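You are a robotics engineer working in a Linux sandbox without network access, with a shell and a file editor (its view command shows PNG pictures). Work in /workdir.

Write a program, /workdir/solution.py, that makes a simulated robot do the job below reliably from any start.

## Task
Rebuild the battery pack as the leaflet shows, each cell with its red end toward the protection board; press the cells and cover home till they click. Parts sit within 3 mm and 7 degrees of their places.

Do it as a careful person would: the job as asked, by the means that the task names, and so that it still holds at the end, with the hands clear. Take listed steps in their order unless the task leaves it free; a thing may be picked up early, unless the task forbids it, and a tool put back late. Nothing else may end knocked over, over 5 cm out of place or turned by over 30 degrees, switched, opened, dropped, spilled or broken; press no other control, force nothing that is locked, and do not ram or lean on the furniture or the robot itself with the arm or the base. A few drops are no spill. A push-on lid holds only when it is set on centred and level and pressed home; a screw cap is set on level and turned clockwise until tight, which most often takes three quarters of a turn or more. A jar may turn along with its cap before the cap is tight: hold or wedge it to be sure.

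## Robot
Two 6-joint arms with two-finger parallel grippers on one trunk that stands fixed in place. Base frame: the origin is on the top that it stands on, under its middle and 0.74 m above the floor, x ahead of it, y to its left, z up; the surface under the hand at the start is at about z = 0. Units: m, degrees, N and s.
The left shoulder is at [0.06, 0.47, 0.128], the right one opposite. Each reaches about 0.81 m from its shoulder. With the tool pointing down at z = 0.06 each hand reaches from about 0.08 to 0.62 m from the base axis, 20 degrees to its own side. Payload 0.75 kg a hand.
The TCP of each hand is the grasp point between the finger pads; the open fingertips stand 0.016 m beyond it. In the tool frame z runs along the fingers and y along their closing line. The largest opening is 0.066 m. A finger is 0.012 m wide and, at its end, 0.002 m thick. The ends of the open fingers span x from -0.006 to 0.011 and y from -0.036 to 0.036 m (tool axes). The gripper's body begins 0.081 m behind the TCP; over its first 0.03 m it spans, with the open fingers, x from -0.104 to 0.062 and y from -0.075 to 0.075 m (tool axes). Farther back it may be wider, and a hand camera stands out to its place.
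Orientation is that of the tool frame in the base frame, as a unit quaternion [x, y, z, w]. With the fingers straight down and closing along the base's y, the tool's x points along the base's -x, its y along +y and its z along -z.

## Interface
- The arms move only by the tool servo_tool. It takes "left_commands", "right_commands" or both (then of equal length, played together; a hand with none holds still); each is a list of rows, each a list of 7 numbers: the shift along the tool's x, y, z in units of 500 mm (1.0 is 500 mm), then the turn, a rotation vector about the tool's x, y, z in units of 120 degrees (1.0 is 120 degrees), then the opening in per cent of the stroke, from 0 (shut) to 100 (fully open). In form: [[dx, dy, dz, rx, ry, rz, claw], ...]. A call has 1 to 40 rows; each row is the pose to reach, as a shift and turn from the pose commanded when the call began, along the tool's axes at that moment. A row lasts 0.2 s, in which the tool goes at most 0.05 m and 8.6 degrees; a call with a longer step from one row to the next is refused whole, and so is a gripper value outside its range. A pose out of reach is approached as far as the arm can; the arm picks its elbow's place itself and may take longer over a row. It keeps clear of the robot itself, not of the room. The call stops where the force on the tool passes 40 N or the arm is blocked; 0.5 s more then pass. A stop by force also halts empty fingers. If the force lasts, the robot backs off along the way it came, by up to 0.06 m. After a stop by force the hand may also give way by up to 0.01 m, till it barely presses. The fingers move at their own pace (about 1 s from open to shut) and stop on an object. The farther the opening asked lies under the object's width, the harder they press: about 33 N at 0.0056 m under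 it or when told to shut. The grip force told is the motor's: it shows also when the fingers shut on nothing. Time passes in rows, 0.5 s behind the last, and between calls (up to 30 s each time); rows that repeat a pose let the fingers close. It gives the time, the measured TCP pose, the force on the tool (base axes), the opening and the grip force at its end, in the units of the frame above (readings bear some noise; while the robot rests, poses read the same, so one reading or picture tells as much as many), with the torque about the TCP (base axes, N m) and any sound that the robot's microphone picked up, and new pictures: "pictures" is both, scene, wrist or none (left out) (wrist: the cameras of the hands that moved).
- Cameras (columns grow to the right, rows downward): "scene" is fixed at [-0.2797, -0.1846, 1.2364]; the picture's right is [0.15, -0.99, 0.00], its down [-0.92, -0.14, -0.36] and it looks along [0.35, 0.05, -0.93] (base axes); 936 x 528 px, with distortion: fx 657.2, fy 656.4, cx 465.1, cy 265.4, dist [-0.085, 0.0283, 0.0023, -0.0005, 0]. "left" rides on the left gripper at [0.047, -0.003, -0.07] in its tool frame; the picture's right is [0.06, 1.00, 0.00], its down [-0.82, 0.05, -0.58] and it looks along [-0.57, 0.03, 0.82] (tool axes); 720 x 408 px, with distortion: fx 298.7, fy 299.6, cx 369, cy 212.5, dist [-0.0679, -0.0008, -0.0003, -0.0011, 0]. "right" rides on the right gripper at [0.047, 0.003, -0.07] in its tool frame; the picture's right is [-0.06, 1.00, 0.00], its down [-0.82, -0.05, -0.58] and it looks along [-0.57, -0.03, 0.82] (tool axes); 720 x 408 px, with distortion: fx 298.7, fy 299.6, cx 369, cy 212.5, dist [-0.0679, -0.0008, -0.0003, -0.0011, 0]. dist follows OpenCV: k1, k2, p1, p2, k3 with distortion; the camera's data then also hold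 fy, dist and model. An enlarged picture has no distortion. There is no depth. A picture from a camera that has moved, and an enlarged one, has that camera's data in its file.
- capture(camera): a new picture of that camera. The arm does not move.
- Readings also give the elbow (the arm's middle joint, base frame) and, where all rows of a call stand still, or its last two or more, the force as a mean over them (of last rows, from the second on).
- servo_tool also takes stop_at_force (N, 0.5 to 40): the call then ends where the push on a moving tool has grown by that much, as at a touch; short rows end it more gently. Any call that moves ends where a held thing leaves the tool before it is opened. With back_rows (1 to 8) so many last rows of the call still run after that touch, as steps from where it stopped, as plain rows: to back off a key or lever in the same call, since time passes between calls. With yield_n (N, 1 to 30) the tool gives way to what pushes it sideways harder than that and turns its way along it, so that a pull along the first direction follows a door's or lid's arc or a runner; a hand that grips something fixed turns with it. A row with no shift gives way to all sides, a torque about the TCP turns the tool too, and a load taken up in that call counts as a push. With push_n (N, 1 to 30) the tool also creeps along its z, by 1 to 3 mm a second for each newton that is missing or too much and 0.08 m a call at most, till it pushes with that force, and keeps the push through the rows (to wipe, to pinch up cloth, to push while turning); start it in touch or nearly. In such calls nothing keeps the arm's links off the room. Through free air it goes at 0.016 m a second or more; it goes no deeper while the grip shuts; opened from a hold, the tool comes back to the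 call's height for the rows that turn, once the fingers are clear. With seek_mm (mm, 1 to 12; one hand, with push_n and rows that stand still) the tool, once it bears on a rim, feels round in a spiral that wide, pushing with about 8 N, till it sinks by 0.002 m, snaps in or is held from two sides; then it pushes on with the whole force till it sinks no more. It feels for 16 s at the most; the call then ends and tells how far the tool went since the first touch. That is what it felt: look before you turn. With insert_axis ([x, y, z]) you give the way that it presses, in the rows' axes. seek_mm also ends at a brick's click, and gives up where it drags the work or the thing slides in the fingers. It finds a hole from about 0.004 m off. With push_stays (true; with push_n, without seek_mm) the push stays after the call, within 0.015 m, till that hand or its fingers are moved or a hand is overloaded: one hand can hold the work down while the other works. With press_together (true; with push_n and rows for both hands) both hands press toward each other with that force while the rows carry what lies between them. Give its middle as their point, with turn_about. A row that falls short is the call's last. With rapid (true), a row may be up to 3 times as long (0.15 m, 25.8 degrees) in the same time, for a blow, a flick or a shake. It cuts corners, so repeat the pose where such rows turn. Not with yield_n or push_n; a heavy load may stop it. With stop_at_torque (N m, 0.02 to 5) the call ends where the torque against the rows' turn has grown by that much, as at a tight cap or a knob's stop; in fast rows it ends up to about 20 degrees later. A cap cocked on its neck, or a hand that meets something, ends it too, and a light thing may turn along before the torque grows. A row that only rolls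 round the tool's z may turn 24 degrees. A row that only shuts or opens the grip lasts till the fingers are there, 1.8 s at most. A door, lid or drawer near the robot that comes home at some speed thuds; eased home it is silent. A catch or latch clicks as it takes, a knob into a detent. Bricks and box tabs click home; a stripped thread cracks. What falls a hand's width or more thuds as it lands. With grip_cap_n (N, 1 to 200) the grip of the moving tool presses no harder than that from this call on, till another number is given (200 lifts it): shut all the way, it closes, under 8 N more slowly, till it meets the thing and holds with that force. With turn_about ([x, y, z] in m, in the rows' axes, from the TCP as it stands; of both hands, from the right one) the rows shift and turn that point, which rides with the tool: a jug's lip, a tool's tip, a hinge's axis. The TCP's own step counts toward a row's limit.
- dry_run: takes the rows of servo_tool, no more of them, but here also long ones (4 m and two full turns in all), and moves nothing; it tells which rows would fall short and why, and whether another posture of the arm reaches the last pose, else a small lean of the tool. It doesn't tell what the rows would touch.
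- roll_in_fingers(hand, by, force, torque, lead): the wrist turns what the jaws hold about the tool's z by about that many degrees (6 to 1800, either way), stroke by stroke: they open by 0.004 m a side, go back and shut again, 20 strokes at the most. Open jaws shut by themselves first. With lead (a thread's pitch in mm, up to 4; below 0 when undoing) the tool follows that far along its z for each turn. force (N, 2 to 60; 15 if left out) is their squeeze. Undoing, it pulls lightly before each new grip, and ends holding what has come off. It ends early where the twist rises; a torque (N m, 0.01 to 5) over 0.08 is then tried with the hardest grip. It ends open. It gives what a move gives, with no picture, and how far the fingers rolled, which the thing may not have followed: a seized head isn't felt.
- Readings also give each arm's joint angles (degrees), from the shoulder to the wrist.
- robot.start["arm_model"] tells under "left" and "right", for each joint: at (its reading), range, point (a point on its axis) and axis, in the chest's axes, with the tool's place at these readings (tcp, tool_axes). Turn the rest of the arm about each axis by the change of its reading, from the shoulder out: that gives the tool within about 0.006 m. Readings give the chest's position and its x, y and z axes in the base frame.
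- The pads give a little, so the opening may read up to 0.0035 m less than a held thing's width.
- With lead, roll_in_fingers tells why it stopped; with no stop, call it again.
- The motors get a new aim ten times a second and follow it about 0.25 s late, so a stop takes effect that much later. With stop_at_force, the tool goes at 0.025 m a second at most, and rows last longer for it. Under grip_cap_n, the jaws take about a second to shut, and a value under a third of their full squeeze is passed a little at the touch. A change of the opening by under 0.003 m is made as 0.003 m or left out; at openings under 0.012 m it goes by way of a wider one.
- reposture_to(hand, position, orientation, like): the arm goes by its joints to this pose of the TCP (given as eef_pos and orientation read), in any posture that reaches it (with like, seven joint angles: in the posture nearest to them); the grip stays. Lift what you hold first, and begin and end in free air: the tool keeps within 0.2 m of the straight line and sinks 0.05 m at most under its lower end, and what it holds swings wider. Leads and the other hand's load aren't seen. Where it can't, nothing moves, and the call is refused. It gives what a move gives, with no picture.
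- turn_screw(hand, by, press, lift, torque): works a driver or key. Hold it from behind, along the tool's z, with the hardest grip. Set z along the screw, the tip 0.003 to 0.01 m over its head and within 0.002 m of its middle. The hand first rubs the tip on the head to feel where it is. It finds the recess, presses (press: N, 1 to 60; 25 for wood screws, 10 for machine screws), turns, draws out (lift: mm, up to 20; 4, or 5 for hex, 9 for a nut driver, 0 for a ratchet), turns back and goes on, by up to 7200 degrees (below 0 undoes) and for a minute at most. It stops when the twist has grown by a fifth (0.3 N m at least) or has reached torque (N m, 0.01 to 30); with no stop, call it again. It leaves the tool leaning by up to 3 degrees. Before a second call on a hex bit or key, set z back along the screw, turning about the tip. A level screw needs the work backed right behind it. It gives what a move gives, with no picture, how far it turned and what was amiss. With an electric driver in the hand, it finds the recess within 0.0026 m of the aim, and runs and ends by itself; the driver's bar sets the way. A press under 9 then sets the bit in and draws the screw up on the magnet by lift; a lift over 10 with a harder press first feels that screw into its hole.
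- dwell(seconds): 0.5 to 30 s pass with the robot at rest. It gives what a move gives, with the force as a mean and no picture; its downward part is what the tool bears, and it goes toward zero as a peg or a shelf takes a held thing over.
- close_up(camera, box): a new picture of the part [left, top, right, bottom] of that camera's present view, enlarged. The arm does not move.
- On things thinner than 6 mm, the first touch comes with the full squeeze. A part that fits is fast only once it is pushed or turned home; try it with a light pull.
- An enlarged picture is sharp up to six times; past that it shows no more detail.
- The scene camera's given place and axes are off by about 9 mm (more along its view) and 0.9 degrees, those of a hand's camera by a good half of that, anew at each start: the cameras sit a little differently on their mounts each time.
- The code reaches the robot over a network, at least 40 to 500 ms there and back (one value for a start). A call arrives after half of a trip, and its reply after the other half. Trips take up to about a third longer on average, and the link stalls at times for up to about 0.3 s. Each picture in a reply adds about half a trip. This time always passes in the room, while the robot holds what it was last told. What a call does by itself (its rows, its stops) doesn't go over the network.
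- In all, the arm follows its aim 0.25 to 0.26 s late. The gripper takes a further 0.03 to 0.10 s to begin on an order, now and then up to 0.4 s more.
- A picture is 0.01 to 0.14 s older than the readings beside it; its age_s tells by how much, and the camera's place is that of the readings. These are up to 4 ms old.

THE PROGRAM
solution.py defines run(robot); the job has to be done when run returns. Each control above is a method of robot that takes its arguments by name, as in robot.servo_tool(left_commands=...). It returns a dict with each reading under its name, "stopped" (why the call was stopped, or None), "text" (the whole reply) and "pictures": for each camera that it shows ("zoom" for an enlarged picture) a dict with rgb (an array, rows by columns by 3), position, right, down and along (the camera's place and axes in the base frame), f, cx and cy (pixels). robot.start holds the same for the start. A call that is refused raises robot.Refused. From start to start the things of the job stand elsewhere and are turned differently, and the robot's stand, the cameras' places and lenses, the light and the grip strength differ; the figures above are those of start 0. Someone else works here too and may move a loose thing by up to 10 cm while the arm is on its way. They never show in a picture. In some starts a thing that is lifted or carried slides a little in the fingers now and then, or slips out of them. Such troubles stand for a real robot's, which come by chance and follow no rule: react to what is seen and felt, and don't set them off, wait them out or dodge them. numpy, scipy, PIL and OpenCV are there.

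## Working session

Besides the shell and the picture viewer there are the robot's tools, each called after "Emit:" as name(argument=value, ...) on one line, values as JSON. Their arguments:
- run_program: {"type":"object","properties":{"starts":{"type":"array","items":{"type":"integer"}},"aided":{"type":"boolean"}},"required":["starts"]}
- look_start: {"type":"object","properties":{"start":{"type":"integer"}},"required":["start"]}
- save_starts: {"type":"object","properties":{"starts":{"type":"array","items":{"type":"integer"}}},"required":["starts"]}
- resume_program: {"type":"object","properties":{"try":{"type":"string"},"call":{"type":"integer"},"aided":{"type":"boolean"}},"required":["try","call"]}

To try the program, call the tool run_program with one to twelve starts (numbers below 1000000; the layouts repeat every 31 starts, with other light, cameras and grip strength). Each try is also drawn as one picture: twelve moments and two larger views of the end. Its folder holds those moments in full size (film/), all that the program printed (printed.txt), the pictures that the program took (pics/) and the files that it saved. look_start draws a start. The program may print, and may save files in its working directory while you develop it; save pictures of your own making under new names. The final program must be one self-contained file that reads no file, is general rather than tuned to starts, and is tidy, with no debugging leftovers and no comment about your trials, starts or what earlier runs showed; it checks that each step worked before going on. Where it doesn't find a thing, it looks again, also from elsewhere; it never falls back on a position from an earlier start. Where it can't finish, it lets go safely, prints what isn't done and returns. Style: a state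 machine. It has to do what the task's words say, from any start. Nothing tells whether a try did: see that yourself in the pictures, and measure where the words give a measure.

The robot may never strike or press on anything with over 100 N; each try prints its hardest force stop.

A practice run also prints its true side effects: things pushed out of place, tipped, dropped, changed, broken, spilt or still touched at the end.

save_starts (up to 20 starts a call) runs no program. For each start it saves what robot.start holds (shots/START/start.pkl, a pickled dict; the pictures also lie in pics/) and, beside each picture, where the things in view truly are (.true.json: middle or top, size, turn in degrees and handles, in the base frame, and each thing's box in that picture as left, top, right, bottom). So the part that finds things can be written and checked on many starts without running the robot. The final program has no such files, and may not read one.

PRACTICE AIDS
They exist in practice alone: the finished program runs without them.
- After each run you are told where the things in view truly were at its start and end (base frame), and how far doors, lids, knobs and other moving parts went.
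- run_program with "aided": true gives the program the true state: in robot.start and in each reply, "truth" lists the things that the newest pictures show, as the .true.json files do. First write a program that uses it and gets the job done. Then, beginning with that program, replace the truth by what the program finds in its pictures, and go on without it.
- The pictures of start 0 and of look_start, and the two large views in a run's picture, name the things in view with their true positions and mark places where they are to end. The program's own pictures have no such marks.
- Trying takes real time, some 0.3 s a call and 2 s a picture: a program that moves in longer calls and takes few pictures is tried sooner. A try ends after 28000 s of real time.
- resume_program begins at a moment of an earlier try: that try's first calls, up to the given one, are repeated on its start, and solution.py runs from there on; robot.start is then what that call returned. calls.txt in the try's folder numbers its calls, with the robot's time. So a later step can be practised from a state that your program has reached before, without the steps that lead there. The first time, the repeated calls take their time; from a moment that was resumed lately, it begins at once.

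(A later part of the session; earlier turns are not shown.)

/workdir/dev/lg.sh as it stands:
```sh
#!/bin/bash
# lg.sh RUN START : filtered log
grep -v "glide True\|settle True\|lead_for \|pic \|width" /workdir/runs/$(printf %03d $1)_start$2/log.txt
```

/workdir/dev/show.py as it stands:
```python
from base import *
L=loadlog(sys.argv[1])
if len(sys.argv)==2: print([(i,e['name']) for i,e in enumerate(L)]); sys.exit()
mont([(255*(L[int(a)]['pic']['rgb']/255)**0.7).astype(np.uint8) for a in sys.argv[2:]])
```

Emit:
run_program(starts=[530000,530001,530002,530003,530004,530005,530006,530007,530008,530009,530010,530011])

```text
start 530000: the program ran to its end; ended at 582 s after 336 calls; force stops 0; side effects: none; picture: runs/042_start530000/film.png
truly, at the start (base frame, m): green protection board middle [0.346, -0.164, 0.015], turned -62.0 degrees; green cell middle [0.251, 0.2, 0.015], turned -90.0 degrees; green cell middle [0.231, 0.097, 0.014], turned -17.0 degrees; green cell middle [0.123, 0.02, 0.009], turned -90.0 degrees; green cell middle [0.316, -0.227, 0.009], turned -145.0 degrees; green cell middle [0.333, 0.23, 0.015], turned 90.0 degrees; green cell middle [0.408, 0.23, 0.015], turned -90.0 degrees; battery cover middle [0.421, 0.03, 0.014], turned -90.0 degrees; battery shell middle [0.333, 0.05, 0.019], turned -90.0 degrees; beige kit board middle [0.333, 0.05, 0.006], turned -90.0 degrees; battery leaflet middle [0.576, 0.055, 0.133], turned -88.0 degrees; grey tray middle [0.438, 0.425, 0.02], turned -90.0 degrees; yellow cloth middle [0.446, 0.446, 0.023], its own corners [[0.467, 0.335, 0.005], [0.477, 0.449, 0.005], [0.367, 0.522, 0.005], [0.501, 0.414, 0.005]], 21% lying open
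truly, at the end (base frame, m): green protection board middle [0.333, -0.054, 0.028], turned -90.0 degrees; green cell middle [0.318, 0.063, 0.026], turned -90.0 degrees; green cell middle [0.348, 0.063, 0.026], turned -90.0 degrees; green cell middle [0.348, -0.006, 0.026], turned -89.0 degrees; green cell middle [0.348, 0.132, 0.026], turned -90.0 degrees; green cell middle [0.318, 0.132, 0.026], turned -90.0 degrees; battery cover middle [0.333, 0.05, 0.029], turned -90.0 degrees; yellow cloth middle [0.446, 0.446, 0.023], its own corners [[0.467, 0.335, 0.005], [0.477, 0.449, 0.005], [0.367, 0.522, 0.005], [0.501, 0.414, 0.005]], 21% lying open; grey tray middle [0.438, 0.425, 0.02], turned -90.0 degrees
The pack is assembled.
be su ca ca se ch ch ch pr ch pr ch pr ch pr ch pr ch pr ch in ch ta pr ch fi  34 pics 336 calls

start 530001: the program ran to its end; ended at 611 s after 352 calls; force stops 0; side effects: none; picture: runs/042_start530001/film.png
truly, at the start (base frame, m): green protection board middle [0.161, -0.269, 0.015], turned 109.0 degrees; green cell middle [0.065, 0.091, 0.009], turned 121.0 degrees; green cell middle [0.154, 0.0, 0.014], turned 141.0 degrees; green cell middle [0.151, -0.1, 0.015], turned -90.0 degrees; green cell middle [0.018, -0.139, 0.009], turned -124.0 degrees; green cell middle [0.233, 0.13, 0.015], turned 90.0 degrees; green cell middle [0.308, 0.13, 0.015], turned -90.0 degrees; battery cover middle [0.321, -0.07, 0.014], turned -90.0 degrees; yellow cloth middle [0.346, 0.346, 0.023], its own corners [[0.367, 0.235, 0.005], [0.377, 0.349, 0.005], [0.267, 0.422, 0.005], [0.401, 0.314, 0.005]], 21% lying open; grey tray middle [0.338, 0.325, 0.02], turned -90.0 degrees; battery leaflet middle [0.48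, -0.084, 0.133], turned -89.0 degrees; lid leaflet middle [0.539, 0.47, 0.723], turned -90.0 degrees
truly, at the end (base frame, m): green protection board middle [0.233, -0.154, 0.028], turned 90.0 degrees; green cell middle [0.218, -0.037, 0.026], turned -90.0 degrees; battery cover middle [0.233, -0.05, 0.029], turned -90.0 degrees; yellow cloth middle [0.346, 0.346, 0.023], its own corners [[0.367, 0.235, 0.005], [0.377, 0.349, 0.005], [0.267, 0.422, 0.005], [0.401, 0.314, 0.005]], 21% lying open; grey tray middle [0.338, 0.325, 0.02], turned -90.0 degrees
The pack is assembled.
be su ca ca se ch ch ch re su se ch pr ch pr ch pr ch pr ch pr ch pr ch in ch ta pr ch fi  35 pics 352 calls

start 530002: the program ran to its end; ended at 567 s after 317 calls; force stops 0; side effects: none; picture: runs/042_start530002/film.png
truly, at the start (base frame, m): green protection board middle [0.202, -0.189, 0.01], turned 102.0 degrees; green cell middle [0.183, 0.138, 0.014], turned -5.0 degrees; green cell middle [0.19, 0.092, 0.014], turned -157.0 degrees; green cell middle [0.201, 0.0, 0.015], turned -90.0 degrees; green cell middle [0.203, -0.132, 0.016], turned -48.0 degrees; green cell middle [0.262, 0.237, 0.014], turned -21.0 degrees; green cell middle [0.358, 0.23, 0.015], turned -90.0 degrees; battery cover middle [0.371, 0.03, 0.014], turned -90.0 degrees; battery leaflet middle [0.525, 0.056, 0.133], turned -92.0 degrees; battery shell middle [0.283, 0.05, 0.019], turned -90.0 degrees; beige kit board middle [0.283, 0.05, 0.006], turned -90.0 degrees; grey tray middle [0.388, 0.425, 0.02], turned -90.0 degrees; yellow cloth middle [0.396, 0.446, 0.023], its own corners [[0.417, 0.335, 0.005], [0.427, 0.449, 0.005], [0.317, 0.522, 0.005], [0.451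, 0.414, 0.005]], 21% lying open
truly, at the end (base frame, m): green protection board middle [0.283, -0.054, 0.028], turned 90.0 degrees; green cell middle [0.268, 0.063, 0.026], turned -90.0 degrees; green cell middle [0.298, 0.132, 0.026], turned -91.0 degrees; battery cover middle [0.283, 0.05, 0.029], turned -90.0 degrees; yellow cloth middle [0.396, 0.446, 0.023], its own corners [[0.417, 0.335, 0.005], [0.427, 0.449, 0.005], [0.317, 0.522, 0.005], [0.451, 0.414, 0.005]], 21% lying open; grey tray middle [0.388, 0.425, 0.02], turned -90.0 degrees
The pack is assembled.
be su ca ca se ch ch ch pr ch pr ch pr ch pr ch pr ch pr ch in ch ta pr ch fi  33 pics 317 calls

start 530003: the program ran to its end; ended at 556 s after 341 calls; force stops 0; side effects: none; picture: runs/042_start530003/film.png
truly, at the start (base frame, m): green protection board middle [0.165, -0.312, 0.01], turned 80.0 degrees; green cell middle [0.101, 0.062, 0.013], turned 5.0 degrees; green cell middle [0.073, -0.039, 0.009], turned 115.0 degrees; green cell middle [0.043, -0.089, 0.009], turned 59.0 degrees; green cell middle [0.151, -0.224, 0.016], turned -75.0 degrees; green cell middle [0.233, 0.13, 0.015], turned 90.0 degrees; green cell middle [0.308, 0.13, 0.015], turned -90.0 degrees; battery cover middle [0.321, -0.07, 0.014], turned -90.0 degrees; yellow cloth middle [0.346, 0.346, 0.023], its own corners [[0.367, 0.235, 0.005], [0.377, 0.349, 0.005], [0.267, 0.422, 0.005], [0.401, 0.314, 0.005]], 21% lying open; grey tray middle [0.338, 0.325, 0.02], turned -90.0 degrees; battery leaflet middle [0.478, -0.05, 0.133], turned -90.0 degrees; lid leaflet middle [0.539, 0.47, 0.723], turned -90.0 degrees; battery shell middle [0.233, -0.05, 0.019], turned -90.0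 degrees; beige kit board middle [0.233, -0.05, 0.006], turned -90.0 degrees
truly, at the end (base frame, m): green protection board middle [0.233, -0.153, 0.028], turned 90.0 degrees; green cell middle [0.248, 0.032, 0.026], turned -90.0 degrees; battery cover middle [0.233, -0.05, 0.029], turned -90.0 degrees; yellow cloth middle [0.346, 0.346, 0.023], its own corners [[0.367, 0.235, 0.005], [0.377, 0.349, 0.005], [0.267, 0.422, 0.005], [0.401, 0.314, 0.005]], 21% lying open; grey tray middle [0.338, 0.325, 0.02], turned -90.0 degrees
The pack is assembled.
be su ca ca se ch ch ch pr ch pr ch pr ch pr ch pr ch pr ch in ch ta pr ch fi  35 pics 341 calls

start 530004: the program ran to its end; ended at 595 s after 358 calls; force stops 0; side effects: none; picture: runs/042_start530004/film.png
truly, at the start (base frame, m): green protection board middle [0.3, -0.258, 0.01], turned -150.0 degrees; green cell middle [0.201, 0.15, 0.015], turned -90.0 degrees; green cell middle [0.076, 0.03, 0.009], turned -76.0 degrees; green cell middle [0.084, -0.068, 0.009], turned 90.0 degrees; green cell middle [0.172, -0.15, 0.014], turned 157.0 degrees; green cell middle [0.283, 0.18, 0.015], turned 90.0 degrees; green cell middle [0.396, 0.181, 0.014], turned 76.0 degrees; battery cover middle [0.371, -0.02, 0.014], turned -90.0 degrees; battery shell middle [0.283, 0.0, 0.019], turned -90.0 degrees; beige kit board middle [0.283, 0.0, 0.006], turned -90.0 degrees; battery leaflet middle [0.531, -0.063, 0.133], turned -89.0 degrees; grey tray middle [0.388, 0.375, 0.02], turned -90.0 degrees; yellow cloth middle [0.396, 0.396, 0.023], its own corners [[0.417, 0.285, 0.005], [0.427, 0.399, 0.005], [0.317, 0.472, 0.005], [0.451, 0.364, 0.005]], 21% lying open
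truly, at the end (base frame, m): green protection board middle [0.284, -0.104, 0.028], turned -90.0 degrees; green cell middle [0.298, 0.082, 0.026], turned -90.0 degrees; green cell middle [0.298, 0.013, 0.026], turned -90.0 degrees; green cell middle [0.268, 0.013, 0.026], turned -91.0 degrees; battery cover middle [0.283, 0.0, 0.029], turned -90.0 degrees; yellow cloth middle [0.396, 0.396, 0.023], its own corners [[0.417, 0.285, 0.005], [0.427, 0.399, 0.005], [0.317, 0.472, 0.005], [0.451, 0.364, 0.005]], 21% lying open; grey tray middle [0.388, 0.375, 0.02], turned -90.0 degrees
The pack is assembled.
be su ca ca se ch ba ch ch pr ch pr ch pr ch pr ch pr ch pr ch in ch ta ba pr ch fi  36 pics 358 calls

start 530005: the program ran to its end; ended at 545 s after 327 calls; force stops 0; side effects: none; picture: runs/042_start530005/film.png
truly, at the start (base frame, m): green protection board middle [0.049, -0.082, 0.013], turned -81.0 degrees; green cell middle [0.101, 0.25, 0.015], turned -90.0 degrees; green cell middle [0.101, 0.15, 0.015], turned 90.0 degrees; green cell middle [-0.004, 0.095, 0.009], turned 117.0 degrees; green cell middle [0.101, -0.05, 0.015], turned 90.0 degrees; green cell middle [0.183, 0.28, 0.015], turned 90.0 degrees; green cell middle [0.292, 0.289, 0.014], turned -91.0 degrees; battery cover middle [0.271, 0.08, 0.014], turned -90.0 degrees; yellow cloth middle [0.296, 0.496, 0.023], its own corners [[0.317, 0.385, 0.005], [0.327, 0.499, 0.005], [0.217, 0.572, 0.005], [0.351, 0.464, 0.005]], 21% lying open; grey tray middle [0.288, 0.475, 0.02], turned -90.0 degrees; battery leaflet middle [0.432, 0.063, 0.133], turned -88.0 degrees; battery shell middle [0.183, 0.1, 0.019], turned -90.0 degrees; beige kit board middle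 [0.183, 0.1, 0.006], turned -90.0 degrees; netbook leaflet middle [0.489, 0.18, 0.723], turned -90.0 degrees
truly, at the end (base frame, m): green protection board middle [0.184, -0.004, 0.028], turned -90.0 degrees; green cell middle [0.198, 0.182, 0.026], turned -90.0 degrees; green cell middle [0.198, 0.113, 0.026], turned -90.0 degrees; battery cover middle [0.183, 0.1, 0.029], turned -90.0 degrees; yellow cloth middle [0.296, 0.496, 0.023], its own corners [[0.317, 0.385, 0.005], [0.327, 0.499, 0.005], [0.217, 0.572, 0.005], [0.351, 0.464, 0.005]], 21% lying open; grey tray middle [0.288, 0.475, 0.02], turned -90.0 degrees
The pack is assembled.
be su ca ca se ch re su se ch ch ch pr ch pr ch pr ch pr ch pr ch pr ch in ch ta pr ch fi  35 pics 327 calls

start 530006: the program ran to its end; ended at 680 s after 377 calls; force stops 0; side effects: none; picture: runs/042_start530006/film.png
truly, at the start (base frame, m): green protection board middle [0.105, -0.282, 0.013], turned -176.0 degrees; green cell middle [0.048, 0.086, 0.009], turned 85.0 degrees; green cell middle [0.101, 0.0, 0.015], turned 90.0 degrees; green cell middle [0.071, -0.093, 0.014], turned 101.0 degrees; green cell middle [0.088, -0.201, 0.015], turned 61.0 degrees; green cell middle [0.183, 0.13, 0.015], turned 90.0 degrees; green cell middle [0.258, 0.13, 0.015], turned -90.0 degrees; battery cover middle [0.271, -0.07, 0.014], turned -90.0 degrees; yellow cloth middle [0.296, 0.347, 0.023], its own corners [[0.317, 0.235, 0.005], [0.327, 0.349, 0.005], [0.217, 0.422, 0.005], [0.351, 0.314, 0.005]], 21% lying open; grey tray middle [0.288, 0.325, 0.02], turned -90.0 degrees; lid leaflet middle [0.489, 0.47, 0.723], turned -90.0 degrees
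truly, at the end (base frame, m): green protection board middle [0.182, -0.154, 0.028], turned -89.0 degrees; battery cover middle [0.183, -0.05, 0.029], turned -90.0 degrees; yellow cloth middle [0.296, 0.347, 0.023], its own corners [[0.317, 0.235, 0.005], [0.327, 0.349, 0.005], [0.217, 0.422, 0.005], [0.351, 0.314, 0.005]], 21% lying open; grey tray middle [0.288, 0.325, 0.02], turned -90.0 degrees; lid leaflet middle [0.489, 0.47, 0.723], turned -90.0 degrees
The pack is assembled.
be su ca ca se ch ch ch pr ch pr ch pr ch pr ch pr ch pr ch in ch ta ba pr ch fi  43 pics 377 calls

start 530007: the program ran to its end; ended at 559 s after 329 calls; force stops 0; side effects: none; picture: runs/042_start530007/film.png
truly, at the start (base frame, m): green protection board middle [0.252, -0.32, 0.01], turned -17.0 degrees; green cell middle [0.073, 0.076, 0.009], turned 100.0 degrees; green cell middle [0.151, 0.0, 0.015], turned 90.0 degrees; green cell middle [0.118, -0.096, 0.014], turned -117.0 degrees; green cell middle [0.026, -0.185, 0.009], turned 71.0 degrees; green cell middle [0.233, 0.13, 0.015], turned 90.0 degrees; green cell middle [0.308, 0.13, 0.015], turned -90.0 degrees; battery cover middle [0.321, -0.07, 0.014], turned -90.0 degrees; yellow cloth middle [0.346, 0.347, 0.023], its own corners [[0.367, 0.235, 0.005], [0.377, 0.349, 0.005], [0.267, 0.422, 0.005], [0.401, 0.314, 0.005]], 21% lying open; grey tray middle [0.338, 0.325, 0.02], turned -90.0 degrees; battery leaflet middle [0.482, -0.05, 0.133], turned -93.0 degrees; battery shell middle [0.233, -0.05, 0.019], turned -90.0 degrees; beige kit board middle [0.233, -0.05, 0.006], turned -90.0 degrees
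truly, at the end (base frame, m): green protection board middle [0.234, -0.154, 0.028], turned -90.0 degrees; green cell middle [0.248, -0.037, 0.026], turned -91.0 degrees; battery cover middle [0.233, -0.05, 0.029], turned -90.0 degrees; yellow cloth middle [0.346, 0.347, 0.023], its own corners [[0.367, 0.235, 0.005], [0.377, 0.349, 0.005], [0.267, 0.422, 0.005], [0.401, 0.314, 0.005]], 21% lying open; grey tray middle [0.338, 0.325, 0.02], turned -90.0 degrees
The pack is assembled.
be su ca ca se ch lo su se ch ch ch pr ch pr ch pr ch pr ch pr ch pr ch in ch ta pr ch fi  36 pics 329 calls

start 530008: the program ran to its end; ended at 683 s after 335 calls; force stops 0; side effects: none; picture: runs/042_start530008/film.png
truly, at the start (base frame, m): green protection board middle [0.249, -0.189, 0.013], turned 32.0 degrees; green cell middle [0.251, 0.165, 0.014], turned 93.0 degrees; green cell middle [0.204, 0.133, 0.009], turned -90.0 degrees; green cell middle [0.237, -0.007, 0.014], turned 56.0 degrees; green cell middle [0.251, -0.1, 0.015], turned 90.0 degrees; green cell middle [0.333, 0.23, 0.015], turned 90.0 degrees; green cell middle [0.425, 0.165, 0.014], turned 170.0 degrees; battery cover middle [0.421, 0.03, 0.014], turned -90.0 degrees; battery shell middle [0.333, 0.05, 0.019], turned -90.0 degrees; beige kit board middle [0.333, 0.05, 0.006], turned -90.0 degrees; battery leaflet middle [0.578, 0.05, 0.133], turned -90.0 degrees; grey tray middle [0.438, 0.425, 0.02], turned -90.0 degrees; yellow cloth middle [0.446, 0.447, 0.023], its own corners [[0.467, 0.335, 0.005], [0.477, 0.449, 0.005], [0.367, 0.522, 0.005], [0.501, 0.414, 0.005]], 21% lying open
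truly, at the end (base frame, m): green protection board middle [0.333, -0.054, 0.028], turned 90.0 degrees; green cell middle [0.348, 0.063, 0.026], turned -90.0 degrees; green cell middle [0.318, 0.132, 0.026], turned -90.0 degrees; green cell middle [0.318, -0.006, 0.026], turned -90.0 degrees; green cell middle [0.348, -0.006, 0.026], turned -90.0 degrees; green cell middle [0.348, 0.132, 0.026], turned -90.0 degrees; green cell middle [0.318, 0.063, 0.026], turned -91.0 degrees; battery cover middle [0.333, 0.05, 0.029], turned -90.0 degrees; yellow cloth middle [0.446, 0.447, 0.023], its own corners [[0.467, 0.335, 0.005], [0.477, 0.449, 0.005], [0.367, 0.522, 0.005], [0.501, 0.414, 0.005]], 21% lying open; grey tray middle [0.438, 0.425, 0.02], turned -90.0 degrees
The pack is assembled.
be su ca ca se ch ch ch pr ch pr ch pr ch pr ch pr ch pr ch in ch ta pr ch fi  34 pics 335 calls

start 530009: the program ran to its end; ended at 710 s after 358 calls; force stops 0; side effects: none; picture: runs/042_start530009/film.png
truly, at the start (base frame, m): green protection board middle [0.296, -0.235, 0.01], turned 77.0 degrees; green cell middle [0.17, 0.124, 0.014], turned -123.0 degrees; green cell middle [0.181, -0.034, 0.014], turned 136.0 degrees; green cell middle [0.187, -0.092, 0.014], turned -4.0 degrees; green cell middle [0.201, -0.15, 0.015], turned 90.0 degrees; green cell middle [0.283, 0.18, 0.015], turned 90.0 degrees; green cell middle [0.358, 0.18, 0.015], turned -90.0 degrees; battery cover middle [0.383, -0.081, 0.014], turned -92.0 degrees; battery leaflet middle [0.528, 0.0, 0.133], turned -90.0 degrees; battery shell middle [0.283, 0.0, 0.019], turned -90.0 degrees; beige kit board middle [0.283, 0.0, 0.006], turned -90.0 degrees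; grey tray middle [0.388, 0.375, 0.02], turned -90.0 degrees; yellow cloth middle [0.396, 0.396, 0.023], its own corners [[0.417, 0.285, 0.005], [0.427, 0.399, 0.005], [0.317, 0.472, 0.005], [0.451, 0.364, 0.005]], 21% lying open
truly, at the end (base frame, m): green protection board middle [0.283, -0.103, 0.028], turned 90.0 degrees; green cell middle [0.298, -0.056, 0.026], turned -90.0 degrees; green cell middle [0.298, 0.082, 0.026], turned -90.0 degrees; green cell middle [0.298, 0.013, 0.026], turned -90.0 degrees; battery cover middle [0.283, 0.0, 0.029], turned -90.0 degrees; yellow cloth middle [0.396, 0.396, 0.023], its own corners [[0.417, 0.285, 0.005], [0.427, 0.399, 0.005], [0.317, 0.472, 0.005], [0.451, 0.364, 0.005]], 21% lying open; grey tray middle [0.388, 0.375, 0.02], turned -90.0 degrees
The pack is assembled.
be su ca ca se ch ch ch re su se ch pr ch pr ch pr ch ch pr ch pr ch pr ch in ch ta pr ch fi  36 pics 358 calls

start 530010: the program ran to its end; ended at 526 s after 312 calls; force stops 0; side effects: none; picture: runs/042_start530010/film.png
truly, at the start (base frame, m): green protection board middle [0.199, -0.338, 0.01], turned 104.0 degrees; green cell middle [0.241, 0.038, 0.014], turned 25.0 degrees; green cell middle [0.225, -0.036, 0.014], turned -54.0 degrees; green cell middle [0.129, -0.151, 0.009], turned -121.0 degrees; green cell middle [0.261, -0.275, 0.017], turned -148.0 degrees; green cell middle [0.312, 0.129, 0.009], turned 180.0 degrees; green cell middle [0.437, 0.069, 0.014], turned -64.0 degrees; battery cover middle [0.421, -0.12, 0.014], turned -90.0 degrees; battery shell middle [0.333, -0.1, 0.019], turned -90.0 degrees; beige kit board middle [0.333, -0.1, 0.006], turned -90.0 degrees; battery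 leaflet middle [0.578, -0.1, 0.133], turned -90.0 degrees; grey tray middle [0.438, 0.275, 0.02], turned -90.0 degrees; yellow cloth middle [0.446, 0.296, 0.023], its own corners [[0.467, 0.185, 0.005], [0.477, 0.299, 0.005], [0.367, 0.372, 0.005], [0.501, 0.264, 0.005]], 21% lying open
truly, at the end (base frame, m): green protection board middle [0.334, -0.204, 0.028], turned 90.0 degrees; green cell middle [0.318, -0.087, 0.026], turned -89.0 degrees; green cell middle [0.348, -0.087, 0.026], turned -90.0 degrees; green cell middle [0.348, -0.156, 0.026], turned -90.0 degrees; green cell middle [0.318, -0.018, 0.026], turned -91.0 degrees; green cell middle [0.348, -0.018, 0.026], turned -90.0 degrees; battery cover middle [0.333, -0.1, 0.029], turned -90.0 degrees; yellow cloth middle [0.446, 0.296, 0.023], its own corners [[0.467, 0.185, 0.005], [0.477, 0.299, 0.005], [0.367, 0.372, 0.005], [0.501, 0.264, 0.005]], 21% lying open; grey tray middle [0.438, 0.275, 0.02], turned -90.0 degrees
The pack is assembled.
be su ca ca se ch ch ch pr ch pr ch pr ch pr ch pr ch pr ch in ch ch ch ta pr ch fi  34 pics 312 calls

start 530011: the program ran to its end; ended at 1373 s after 688 calls; force stops 0; side effects: none; picture: runs/042_start530011/film.png
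truly, at the start (base frame, m): green protection board middle [0.197, -0.203, 0.013], turned 85.0 degrees; green cell middle [0.251, 0.15, 0.015], turned -90.0 degrees; green cell middle [0.184, -0.012, 0.012], turned 158.0 degrees; green cell middle [0.25, -0.014, 0.015], turned -86.0 degrees; green cell middle [0.251, -0.15, 0.015], turned 90.0 degrees; green cell middle [0.333, 0.18, 0.015], turned 90.0 degrees; green cell middle [0.391, 0.231, 0.009], turned 0.0 degrees; battery cover middle [0.421, -0.02, 0.014], turned -90.0 degrees; battery shell middle [0.333, 0.0, 0.019], turned -90.0 degrees; beige kit board middle [0.333, 0.0, 0.006], turned -90.0 degrees; battery leaflet middle [0.575, -0.014, 0.133], turned -92.0 degrees; grey tray middle [0.438, 0.375, 0.02], turned -90.0 degrees; yellow cloth middle [0.446, 0.397, 0.023], its own corners [[0.467, 0.285, 0.005], [0.477, 0.4, 0.005], [0.367, 0.472, 0.005], [0.501, 0.364, 0.005]], 21% lying open
truly, at the end (base frame, m): green protection board middle [0.334, -0.104, 0.028], turned 90.0 degrees; green cell middle [0.348, 0.013, 0.026], turned -90.0 degrees; green cell middle [0.318, 0.013, 0.026], turned -91.0 degrees; green cell middle [0.348, -0.056, 0.026], turned -90.0 degrees; green cell middle [0.318, -0.056, 0.026], turned -90.0 degrees; green cell middle [0.348, 0.082, 0.026], turned -90.0 degrees; green cell middle [0.391, 0.231, 0.009], turned 0.0 degrees; battery cover middle [0.421, -0.02, 0.014], turned -90.0 degrees; yellow cloth middle [0.446, 0.397, 0.023], its own corners [[0.467, 0.285, 0.005], [0.477, 0.4, 0.005], [0.367, 0.472, 0.005], [0.501, 0.364, 0.005]], 21% lying open; grey tray middle [0.438, 0.375, 0.02], turned -90.0 degrees
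Stopped because a part was not found. Not done: cell 3 of the near row, cover.
be su ca ca se ch ch ch pr ch pr ch pr ch pr ch pr ch re su se ch re su se ch su se ch re su se ch re su se ch su se ch fi  140 pics 688 calls
```

```bash
cd /workdir/dev; ./lg.sh 42 530011 | cut -c1-300 | grep -n "loose\|plan \|^> \(re\|su\|se\)\|refine" | sed -n '1,12p;40,100p'; python show.py 42:530011 | cut -c1-1500
```

```text
3:> survey call 3
7:   loose ce(-180.7 0.5 14.1|y-179.9 p-0.0 r0.0) ce(-150.4 -81.6 14.1|y-0.1 p-0.0 r-0.0) ce(13.8 -82.4 14.1|y3.4 p0.0 r0.0) ce(150.7 -81.3 14.1|y-179.6 p-0.0 r0.0) ce(13.5 -147.6 9.1|y-111.8 p0.0 r0.0) co(20.3 88.7 4.8|y0.2 p-0.2 r-0.1) pr(205.4 -134.4 0.0|y81.7 p0.0 r0.0)
32:> search call 41
33:   loose ce(-180.7 0.5 14.1|y-179.9 p-0.0 r0.0) ce(-150.4 -81.6 14.1|y-0.1 p-0.0 r-0.0) ce(13.8 -82.4 14.1|y3.4 p0.0 r0.0) ce(150.7 -81.3 14.1|y-179.6 p-0.0 r0.0) ce(13.5 -147.6 9.1|y-111.8 p0.0 r0.0) co(20.3 88.7 4.8|y0.2 p-0.2 r-0.1) pr(205.4 -134.4 0.0|y81.7 p0.0 r0.0) ce(-224.1 62.4 9.5|y89.9 p0
35:   plan protection board right 0.02 (205.4 -134.4 0.0|y81.7 p0.0 r0.0) (205.4 -134.4 9.0|t0) try 1 twist 0
37:   refine_part (201.3 -135.1 3.7|y84.6 p7.0 r1.3) 0.86/370(e0.89/118)
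38:   plan right 0.71 (201.4 -136.3 12.7|t3)
42:   refine_held (2.6 0.2 24.2|y-179.1 p-5.0 r-0.6) 0.82/156(e0.88/83)
50:   plan cell 3 of the far row left 0.69 (-180.7 0.5 14.1|y-179.9 p-0.0 r0.0) (-180.7 0.5 7.1|t0) try 1 twist 0
52:   refine_part (-180.7 0.1 14.1|y179.9 p-0.2 r-0.0) 0.85/246(e0.68/81)
53:   plan left 0.73 (-180.7 0.1 7.1|t0)
57:   refine_held (4.5 -0.1 7.1|y-180.0 p0.4 r-0.0) 0.89/158(e0.89/72)
141:   loose co(20.4 88.7 4.8|y0.2 p-0.2 r-0.1)
142:> search call 336
143:   loose co(20.4 88.7 4.8|y0.2 p-0.2 r-0.1)
145:   plan cell 3 of the near row right inf (-224.1 62.2 9.4|y89.8 p0.3 r0.0) (-219.8 66.7 6.3|t63) try 2 twist 0
146:> survey call 419
148:   loose co(20.4 88.7 4.8|y0.2 p-0.2 r-0.1)
149:> search call 421
150:   loose co(20.4 88.7 4.8|y0.2 p-0.2 r-0.1) ce(-224.2 62.2 9.4|y89.7 p0.1 r0.0)
152:   plan cell 3 of the near row right inf (-224.2 62.2 9.4|y89.7 p0.1 r0.0) (-219.8 66.7 6.2|t63) try 3 twist 0
153:> reconsider call 465
154:   refine_part None 0.96/26(e0.00/0) 1.00/14(e1.00/1) 1.00/14(e1.00/1) 1.00/12(e0.00/0) 0.00/0(e0.00/0)
155:> survey call 468
157:   loose co(20.4 88.7 4.8|y0.2 p-0.2 r-0.1)
158:> search call 470
159:   loose co(20.4 88.7 4.8|y0.2 p-0.2 r-0.1) ce(-224.0 62.1 9.4|y89.8 p0.3 r0.0)
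161:   plan cell 3 of the near row right inf (-224.0 62.1 9.4|y89.8 p0.3 r0.0) (-219.7 66.6 6.3|t63) try 4 twist 0
162:> reconsider call 514
163:   refine_part None 1.00/5(e0.00/0) 0.92/12(e0.00/0) 1.00/4(e0.00/0) 1.00/3(e0.00/0) 0.00/0(e0.00/0)
164:> survey call 517
166:   loose co(20.4 88.7 4.8|y0.2 p-0.2 r-0.1)
167:> search call 519
168:   loose co(20.4 88.7 4.8|y0.2 p-0.2 r-0.1)
170:   plan cell 3 of the near row right inf (-224.0 62.1 9.4|y89.8 p0.3 r0.0) (-219.7 66.6 6.3|t63) try 4 twist 0
171:> survey call 602
173:   loose co(20.4 88.7 4.8|y0.2 p-0.2 r-0.1)
174:> search call 604
175:   loose co(20.4 88.7 4.8|y0.2 p-0.2 r-0.1)
177:   plan cell 3 of the near row right inf (-224.0 62.1 9.4|y89.8 p0.3 r0.0) (-219.7 66.6 6.3|t63) try 4 twist 0
[(0, 'begin'), (1, 'survey'), (2, 'survey'), (3, 'calibrate'), (4, 'calibrate'), (5, 'calibrate'), (6, 'calibrate'), (7, 'calibrate'), (8, 'calibrate'), (9, 'calibrate'), (10, 'calibrate'), (11, 'calibrate'), (12, 'calibrate'), (13, 'search'), (14, 'search'), (15, 'search'), (16, 'search'), (17, 'search'), (18, 'search'), (19, 'search'), (20, 'search'), (21, 'search'), (22, 'search'), (23, 'search'), (24, 'approach'), (25, 'carry'), (26, 'check'), (27, 'approach'), (28, 'carry'), (29, 'approach'), (30, 'carry'), (31, 'approach'), (32, 'carry'), (33, 'approach'), (34, 'carry'), (35, 'approach'), (36, 'carry'), (37, 'reconsider'), (38, 'survey'), (39, 'search'), (40, 'search'), (41, 'search'), (42, 'search'), (43, 'search'), (44, 'search'), (45, 'search'), (46, 'search'), (47, 'search'), (48, 'search'), (49, 'search'), (50, 'reconsider'), (51, 'survey'), (52, 'search'), (53, 'search'), (54, 'search'), (55, 'search'), (56, 'search'), (57, 'search'), (58, 'search'), (59, 'search'), (60, 'search'), (61, 'search'), (62, 'search'), (63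, 'search'), (64, 'search'), (65, 'search'), (66, 'search'), (67, 'search'), (68, 'search'), (69, 'search'), (70, 'search'), (71, 'search'), (72, 'survey'), (73, 'search'), (74, 'search'), (75, 'search'), (76, 'search'), (77, 'search'), (78, 'search'), (79, 'search'), (80, 'search'), (81, 'search'), (82, 'search'), (83, 'search'), (84, 'reconsider'), (85, 'survey'), (86, 'search'), (87, 'search'), (88, 'search'), (89, 'search'), (90, 'search'), (91, 's
```

View /workdir/runs/042_start530011/film.png

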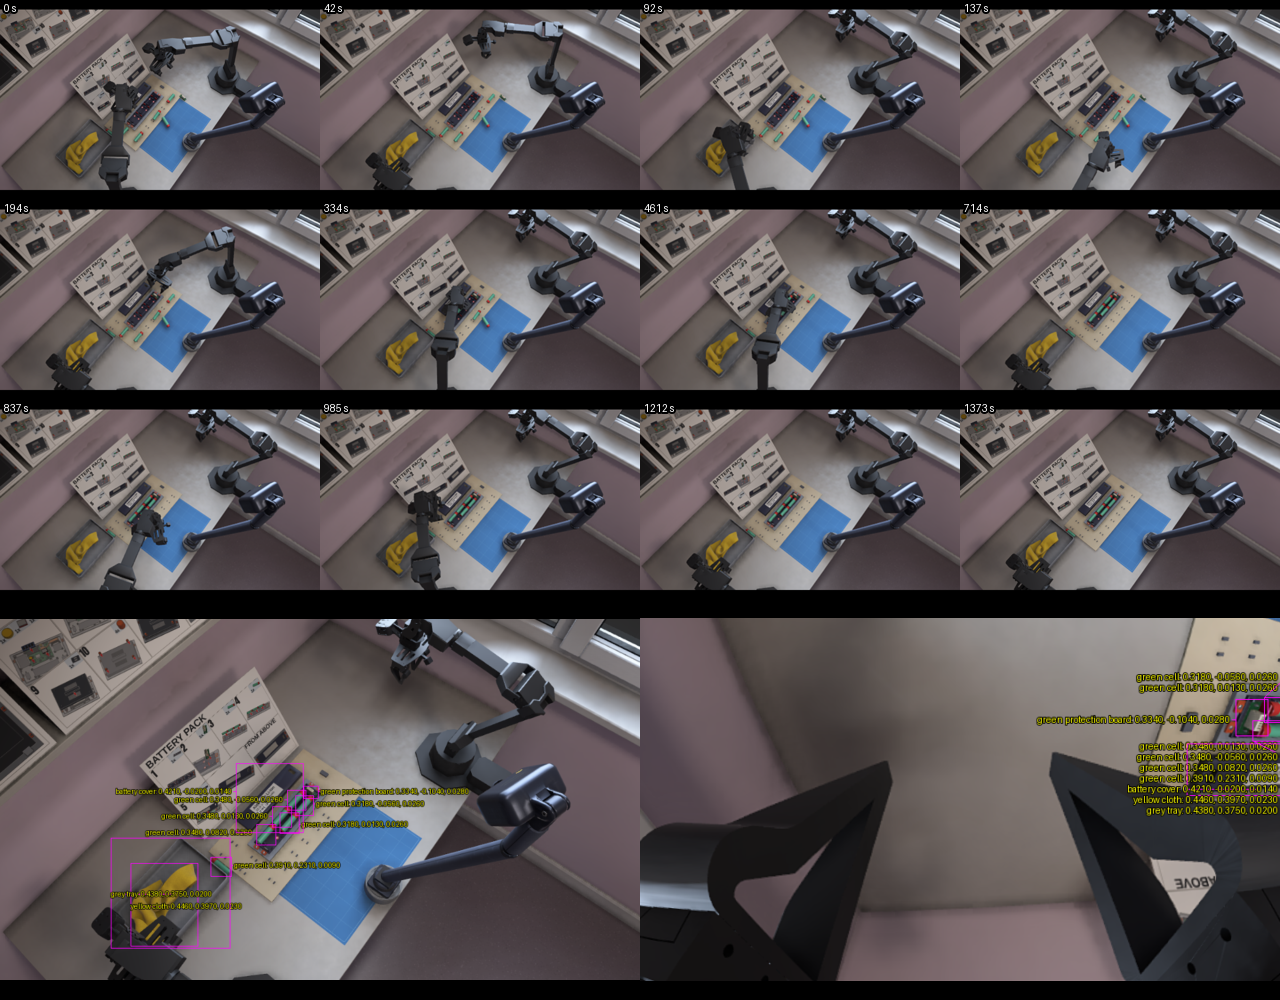

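```bash
cd /workdir/dev; head -36 ../runs/042_start530011/log.txt | cut -c1-260;  ./lg.sh 42 530011 | cut -c1-300 | sed -n '132,141p'; python show.py 42:530011 1 2 23 37
```

```text
> begin call 0
      glide True (266.1 -479.3 233.5|t1) [-0.9  0.7 -0.5] [3.4 1.5 2.5]
      glide True (265.8 480.1 233.7|t1) [-1.2  0.1 -0.3] [4.2 0.4 2.9]
   pic 0 scene f770
   find_shell (304.5 -5.9 -6.6|y-90.3 p-0.3 r-0.6) 0.87/637(e0.88/235) 0.47/644(e0.08/235) 0.42/650(e0.07/237)
> survey call 3
   pic 1 scene f650
   find_fixture (10.8 146.0 0.0|y-2.0 p0.0 r-0.0) 1.00/232(e1.00/93)
   find_fixture (-358.3 104.7 0.0|y0.8 p0.0 r0.0) 0.48/168(e0.25/67)
   pic 2 scene f781
   find_shell (0.1 -0.1 0.2|y0.0 p-0.1 r-0.3) 0.88/645(e0.89/238) 0.44/653(e0.03/240) 0.42/661(e0.08/242)
   loose ce(-180.7 0.5 14.1|y-179.9 p-0.0 r0.0) ce(-150.4 -81.6 14.1|y-0.1 p-0.0 r-0.0) ce(13.8 -82.4 14.1|y3.4 p0.0 r0.0) ce(150.7 -81.3 14.1|y-179.6 p-0.0 r0.0) ce(13.5 -147.6 9.1|y-111.8 p0.0 r0.0) co(20.3 88.7 4.8|y0.2 p-0.2 r-0.1) pr(205.4 -134.4 0.0|y81.
> calibrate call 5
   pic 3 right f228
   fit_fingertips [  0.6 -15.9 107.5] 0.44/276(e0.49/246) 0.49/246(e0.52/218) 0.49/246(e0.52/218) 0.48/223(e0.54/196) 0.83/192(e0.95/168) 0.87/165(e0.94/143)
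   fit_shell [-16.4  23.9   2.   -0.6   3.1   1.3] 0.95/539(e0.79/106)
   pic 4 right f228
   fit_fingertips [  0.6 -15.8 107.5] 0.44/287(e0.48/256) 0.48/245(e0.51/217) 0.48/245(e0.51/217) 0.46/224(e0.51/197) 0.84/192(e0.96/168) 0.85/163(e0.96/141)
   fit_shell [-0.5 -0.3 -0.1 -0.4  0.2 -0.1] 0.82/611(e0.77/127)
   pic 5 right f228
   fit_fingertips [  0.6 -15.8 107.4] 0.43/290(e0.48/259) 0.44/253(e0.49/224) 0.45/250(e0.50/221) 0.46/226(e0.51/199) 0.84/192(e0.96/168) 0.85/163(e0.96/141)
   fit_shell [-0.9  1.5  0.8 -0.9  0.3  0.1] 0.94/722(e0.73/131)
   pic 6 right f228
   fit_fingertips [  0.6 -15.8 107.5] 0.43/292(e0.47/261) 0.44/253(e0.50/224) 0.45/250(e0.50/221) 0.46/226(e0.51/199) 0.84/190(e0.96/166) 0.85/163(e0.96/141)
   fit_shell [-0.8  0.1 -0.4  0.3 -0.2 -0.1] 0.94/465(e0.78/122)
   pic 7 right f228
   fit_fingertips [  0.6 -15.8 107.4] 0.51/265(e0.56/238) 0.50/229(e0.55/204) 0.50/210(e0.55/186) 0.77/162(e0.81/140) 0.53/179(e0.60/157) 0.54/179(e0.60/157)
   fit_shell [-2.1  0.1  0.1 -0.2  0.8  0.1] 0.91/482(e0.76/144)
   x [-19.2  -3.    0.1  -0.   -0.   -0.9   0.9   0.5  -0.5  -1.6   2.3   1.7  -1.8   1.7 -15.4  -0.2   0.1   0.2   0.    0.    0.    0.    0.    0.    0.    0.    0.    0.    0.    0. ] res 1.83
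> calibrate call 22
   pic 8 left f228
   fit_fingertips [  1.8 -12.4 107.5] 0.50/224(e0.55/200) 0.50/216(e0.56/192) 0.50/206(e0.55/182) 0.52/197(e0.59/174) 0.72/168(e0.77/146) 0.72/166(e0.76/144)
   fit_shell [-7.6 10.4 -1.5 -2.   1.9 -0.4] 0.95/456(e0.82/89)
   pic 9 left f228
   fit_fingertips [  1.8 -12.4 107.5] 0.50/224(e0.56/200) 0.50/220(e0.56/196) 0.49/206(e0.55/183) 0.49/196(e0.55/173) 0.75/168(e0.82/146) 0.76/166(e0.82/144)
   fit_shell [ 0.6  0.1  0.8 -0.4 -0.4 -0.1] 0.90/563(e0.68/103)
   loose co(20.4 88.7 4.8|y0.2 p-0.2 r-0.1)
> search call 287
   loose co(20.4 88.7 4.8|y0.2 p-0.2 r-0.1) ce(-224.1 62.2 9.4|y89.8 p0.3 r0.0)
> choose call 331
   plan cell 3 of the near row right inf (-224.1 62.2 9.4|y89.8 p0.3 r0.0) (-219.8 66.7 6.3|t63) try 2 twist 0
> reconsider call 331
   refine_part None 1.00/17(e1.00/1) 1.00/12(e1.00/1) 0.95/40(e0.00/0) 1.00/16(e0.00/0) 0.00/0(e0.00/0)
> survey call 334
   find_shell (0.1 -0.0 0.6|y0.0 p-0.1 r-0.3) 0.85/795(e0.85/271) 0.43/809(e0.08/274) 0.31/839(e0.07/283)
   loose co(20.4 88.7 4.8|y0.2 p-0.2 r-0.1)
```

View /workdir/dev/a.png

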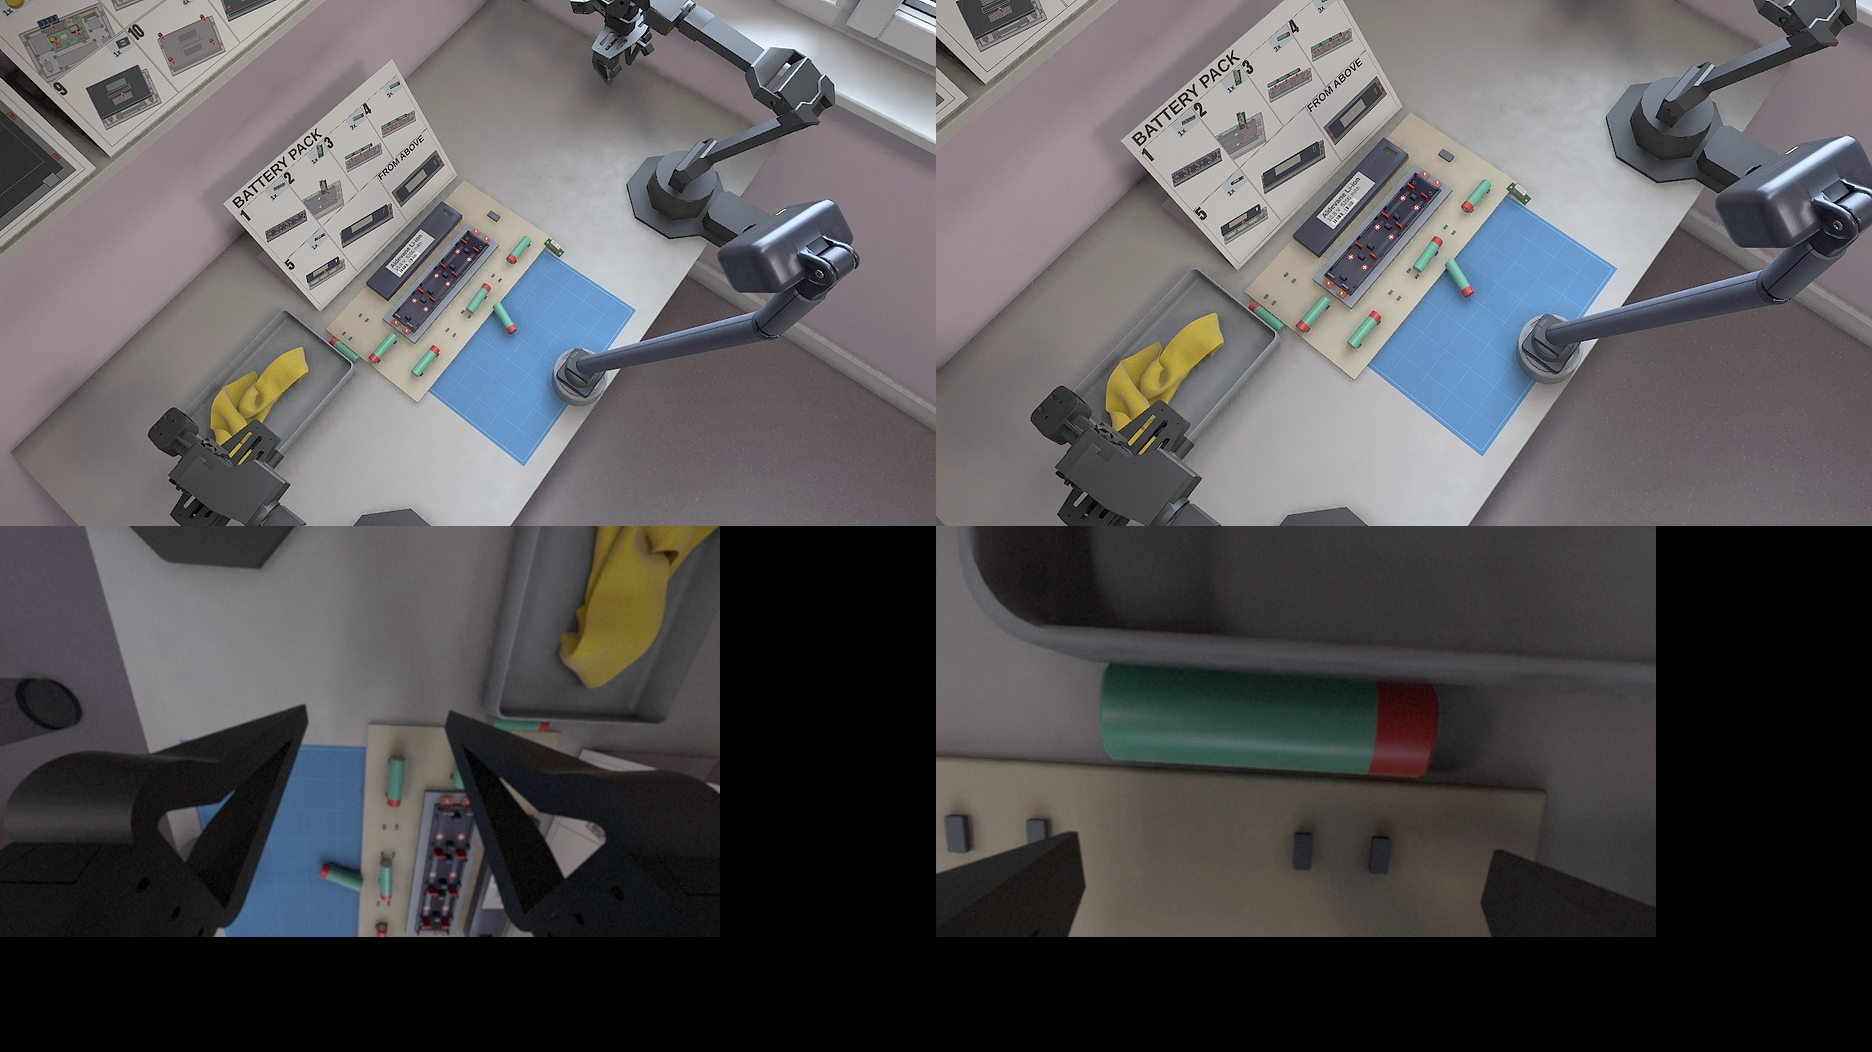

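```bash
cd /workdir; for f in runs/0{27,29,31,34,42}_*/log.txt; do echo -n "$(echo $f | cut -d/ -f2 | sed 's/_start/:/') "; grep "find_fixture" $f | sed -n '2,4p' | awk '{printf "%s %s %s %s | ", $2,$3,$4,$7}'; echo; done | cut -c1-170
```

```text
027:310009 (-376.6 105.8 0.1|y-0.1 0.65/248(e0.48/111) | 
027:310011 (-373.6 105.9 -0.0|y-0.2 0.70/257(e0.65/111) | 
027:310014 (-376.5 105.2 0.1|y0.0 0.66/241(e0.71/97) | 
027:310015 (-377.6 106.7 -0.0|y0.2 0.56/234(e0.59/104) | 
029:420000 (-372.2 101.9 -0.1|y-0.8 0.38/192(e0.64/50) | 
029:420001 (-376.6 106.6 -0.0|y0.1 0.87/165(e0.78/51) | 
029:420002 (-376.6 106.0 0.0|y-0.1 0.48/249(e0.32/104) | 
029:420003 (-374.4 105.9 -0.0|y0.2 0.65/238(e0.58/105) | 
029:420004 (-373.8 105.4 0.1|y0.1 0.57/277(e0.53/116) | 
029:420005 None 0.33/178(e0.35/108)   | (-377.5 105.4 -0.0|y0.1 0.83/209(e0.79/92) | 
029:420006 (-386.8 105.4 0.0|y0.0 0.48/274(e0.30/116) | 
029:420007 (-380.8 106.0 0.0|y0.5 0.47/257(e0.42/110) | 
029:420008 (-375.8 107.3 0.1|y0.1 0.60/245(e0.72/109) | 
029:420009 (-375.1 105.7 0.0|y0.1 0.66/299(e0.65/127) | 
029:420010 (-376.5 105.9 0.0|y0.0 0.63/183(e0.77/92) | 
029:420011 (-375.2 104.6 -0.1|y0.2 0.44/183(e0.49/74) | 
031:420012 (-379.4 105.9 -0.0|y0.1 0.45/202(e0.49/82) | 
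031:420013 (-379.5 105.6 0.0|y0.1 0.49/174(e0.52/66) | 
031:420014 (-374.0 105.4 0.0|y0.1 0.65/207(e0.42/85) | 
031:420015 (-376.1 106.3 0.1|y-0.0 0.64/201(e0.83/81) | 
031:420016 (-377.4 106.1 0.0|y-0.3 0.55/249(e0.39/111) | 
031:420017 (-377.1 105.0 0.0|y0.2 0.55/189(e0.40/77) | 
031:420018 (-376.5 107.0 0.1|y0.1 0.56/251(e0.64/106) | 
031:420019 (-378.1 106.4 0.0|y0.2 0.47/258(e0.36/113) | 
031:420020 (-385.2 104.2 -0.0|y0.0 0.53/151(e0.52/44) | 
031:420021 (-377.0 106.0 0.0|y0.0 0.63/294(e0.54/125) | 
031:420022 (-377.3 106.1 -0.1|y-0.0 0.69/245(e0.84/108) | 
031:420023 (-375.3 106.0 0.0|y-0.6 0.55/211(e0.48/87) | 
034:420024 (-375.0 104.6 -0.1|y0.1 0.57/201(e0.50/100) | 
034:420025 (-373.9 106.0 -0.0|y-0.2 0.74/248(e0.69/110) | 
034:420026 (-375.8 106.4 -0.0|y-0.5 0.52/207(e0.42/83) | 
034:420027 (-375.7 120.0 0.0|y-0.2 0.54/117(e0.28/54) | 
034:420028 (-377.3 106.8 0.0|y-0.3 0.59/262(e0.55/112) | 
034:420029 (-374.0 105.6 0.0|y-0.2 0.76/251(e0.72/111) | 
034:420030 (-376.3 104.8 0.0|y0.1 0.76/235(e0.60/96) | 
034:420034 (-368.6 104.3 -0.0|y0.1 0.55/213(e0.45/97) | 
034:420036 (-380.5 106.5 -0.0|y-0.0 0.40/275(e0.36/118) | 
034:420046 (-376.2 104.5 -0.0|y0.5 0.50/181(e0.36/88) | 
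034:420048 None 0.32/191(e0.16/109)   | (-377.5 119.4 -0.0|y0.7 0.51/240(e0.67/98) | 
034:420049 (-373.8 105.6 -0.0|y0.2 0.63/282(e0.60/119) | 
042:530000 (-375.4 104.2 -0.0|y-0.1 0.47/203(e0.50/84) | 
042:530001 (-378.4 107.1 -0.0|y-0.2 0.44/256(e0.36/112) | 
042:530002 (-376.2 105.1 0.0|y-0.0 0.73/179(e0.76/59) | 
042:530003 (-375.9 105.5 -0.0|y0.1 0.85/248(e0.83/103) | 
042:530004 (-375.6 105.5 -0.1|y0.0 0.43/210(e0.39/75) | 
042:530005 (-375.4 105.4 0.1|y0.2 0.61/207(e0.53/87) | 
042:530006 (-375.5 109.2 -0.1|y-0.2 0.47/186(e0.83/77) | 
042:530007 (-374.8 104.9 -0.0|y-0.2 0.55/253(e0.45/110) | 
042:530008 (-376.8 111.3 0.0|y0.3 0.40/162(e0.62/65) | 
042:530009 (-384.7 104.7 -0.1|y-1.0 0.41/195(e0.21/100) | 
042:530010 (-375.2 105.4 0.0|y-0.1 0.64/247(e0.48/109) | 
042:530011 (-358.3 104.7 0.0|y0.8 0.48/168(e0.25/67) | 
```

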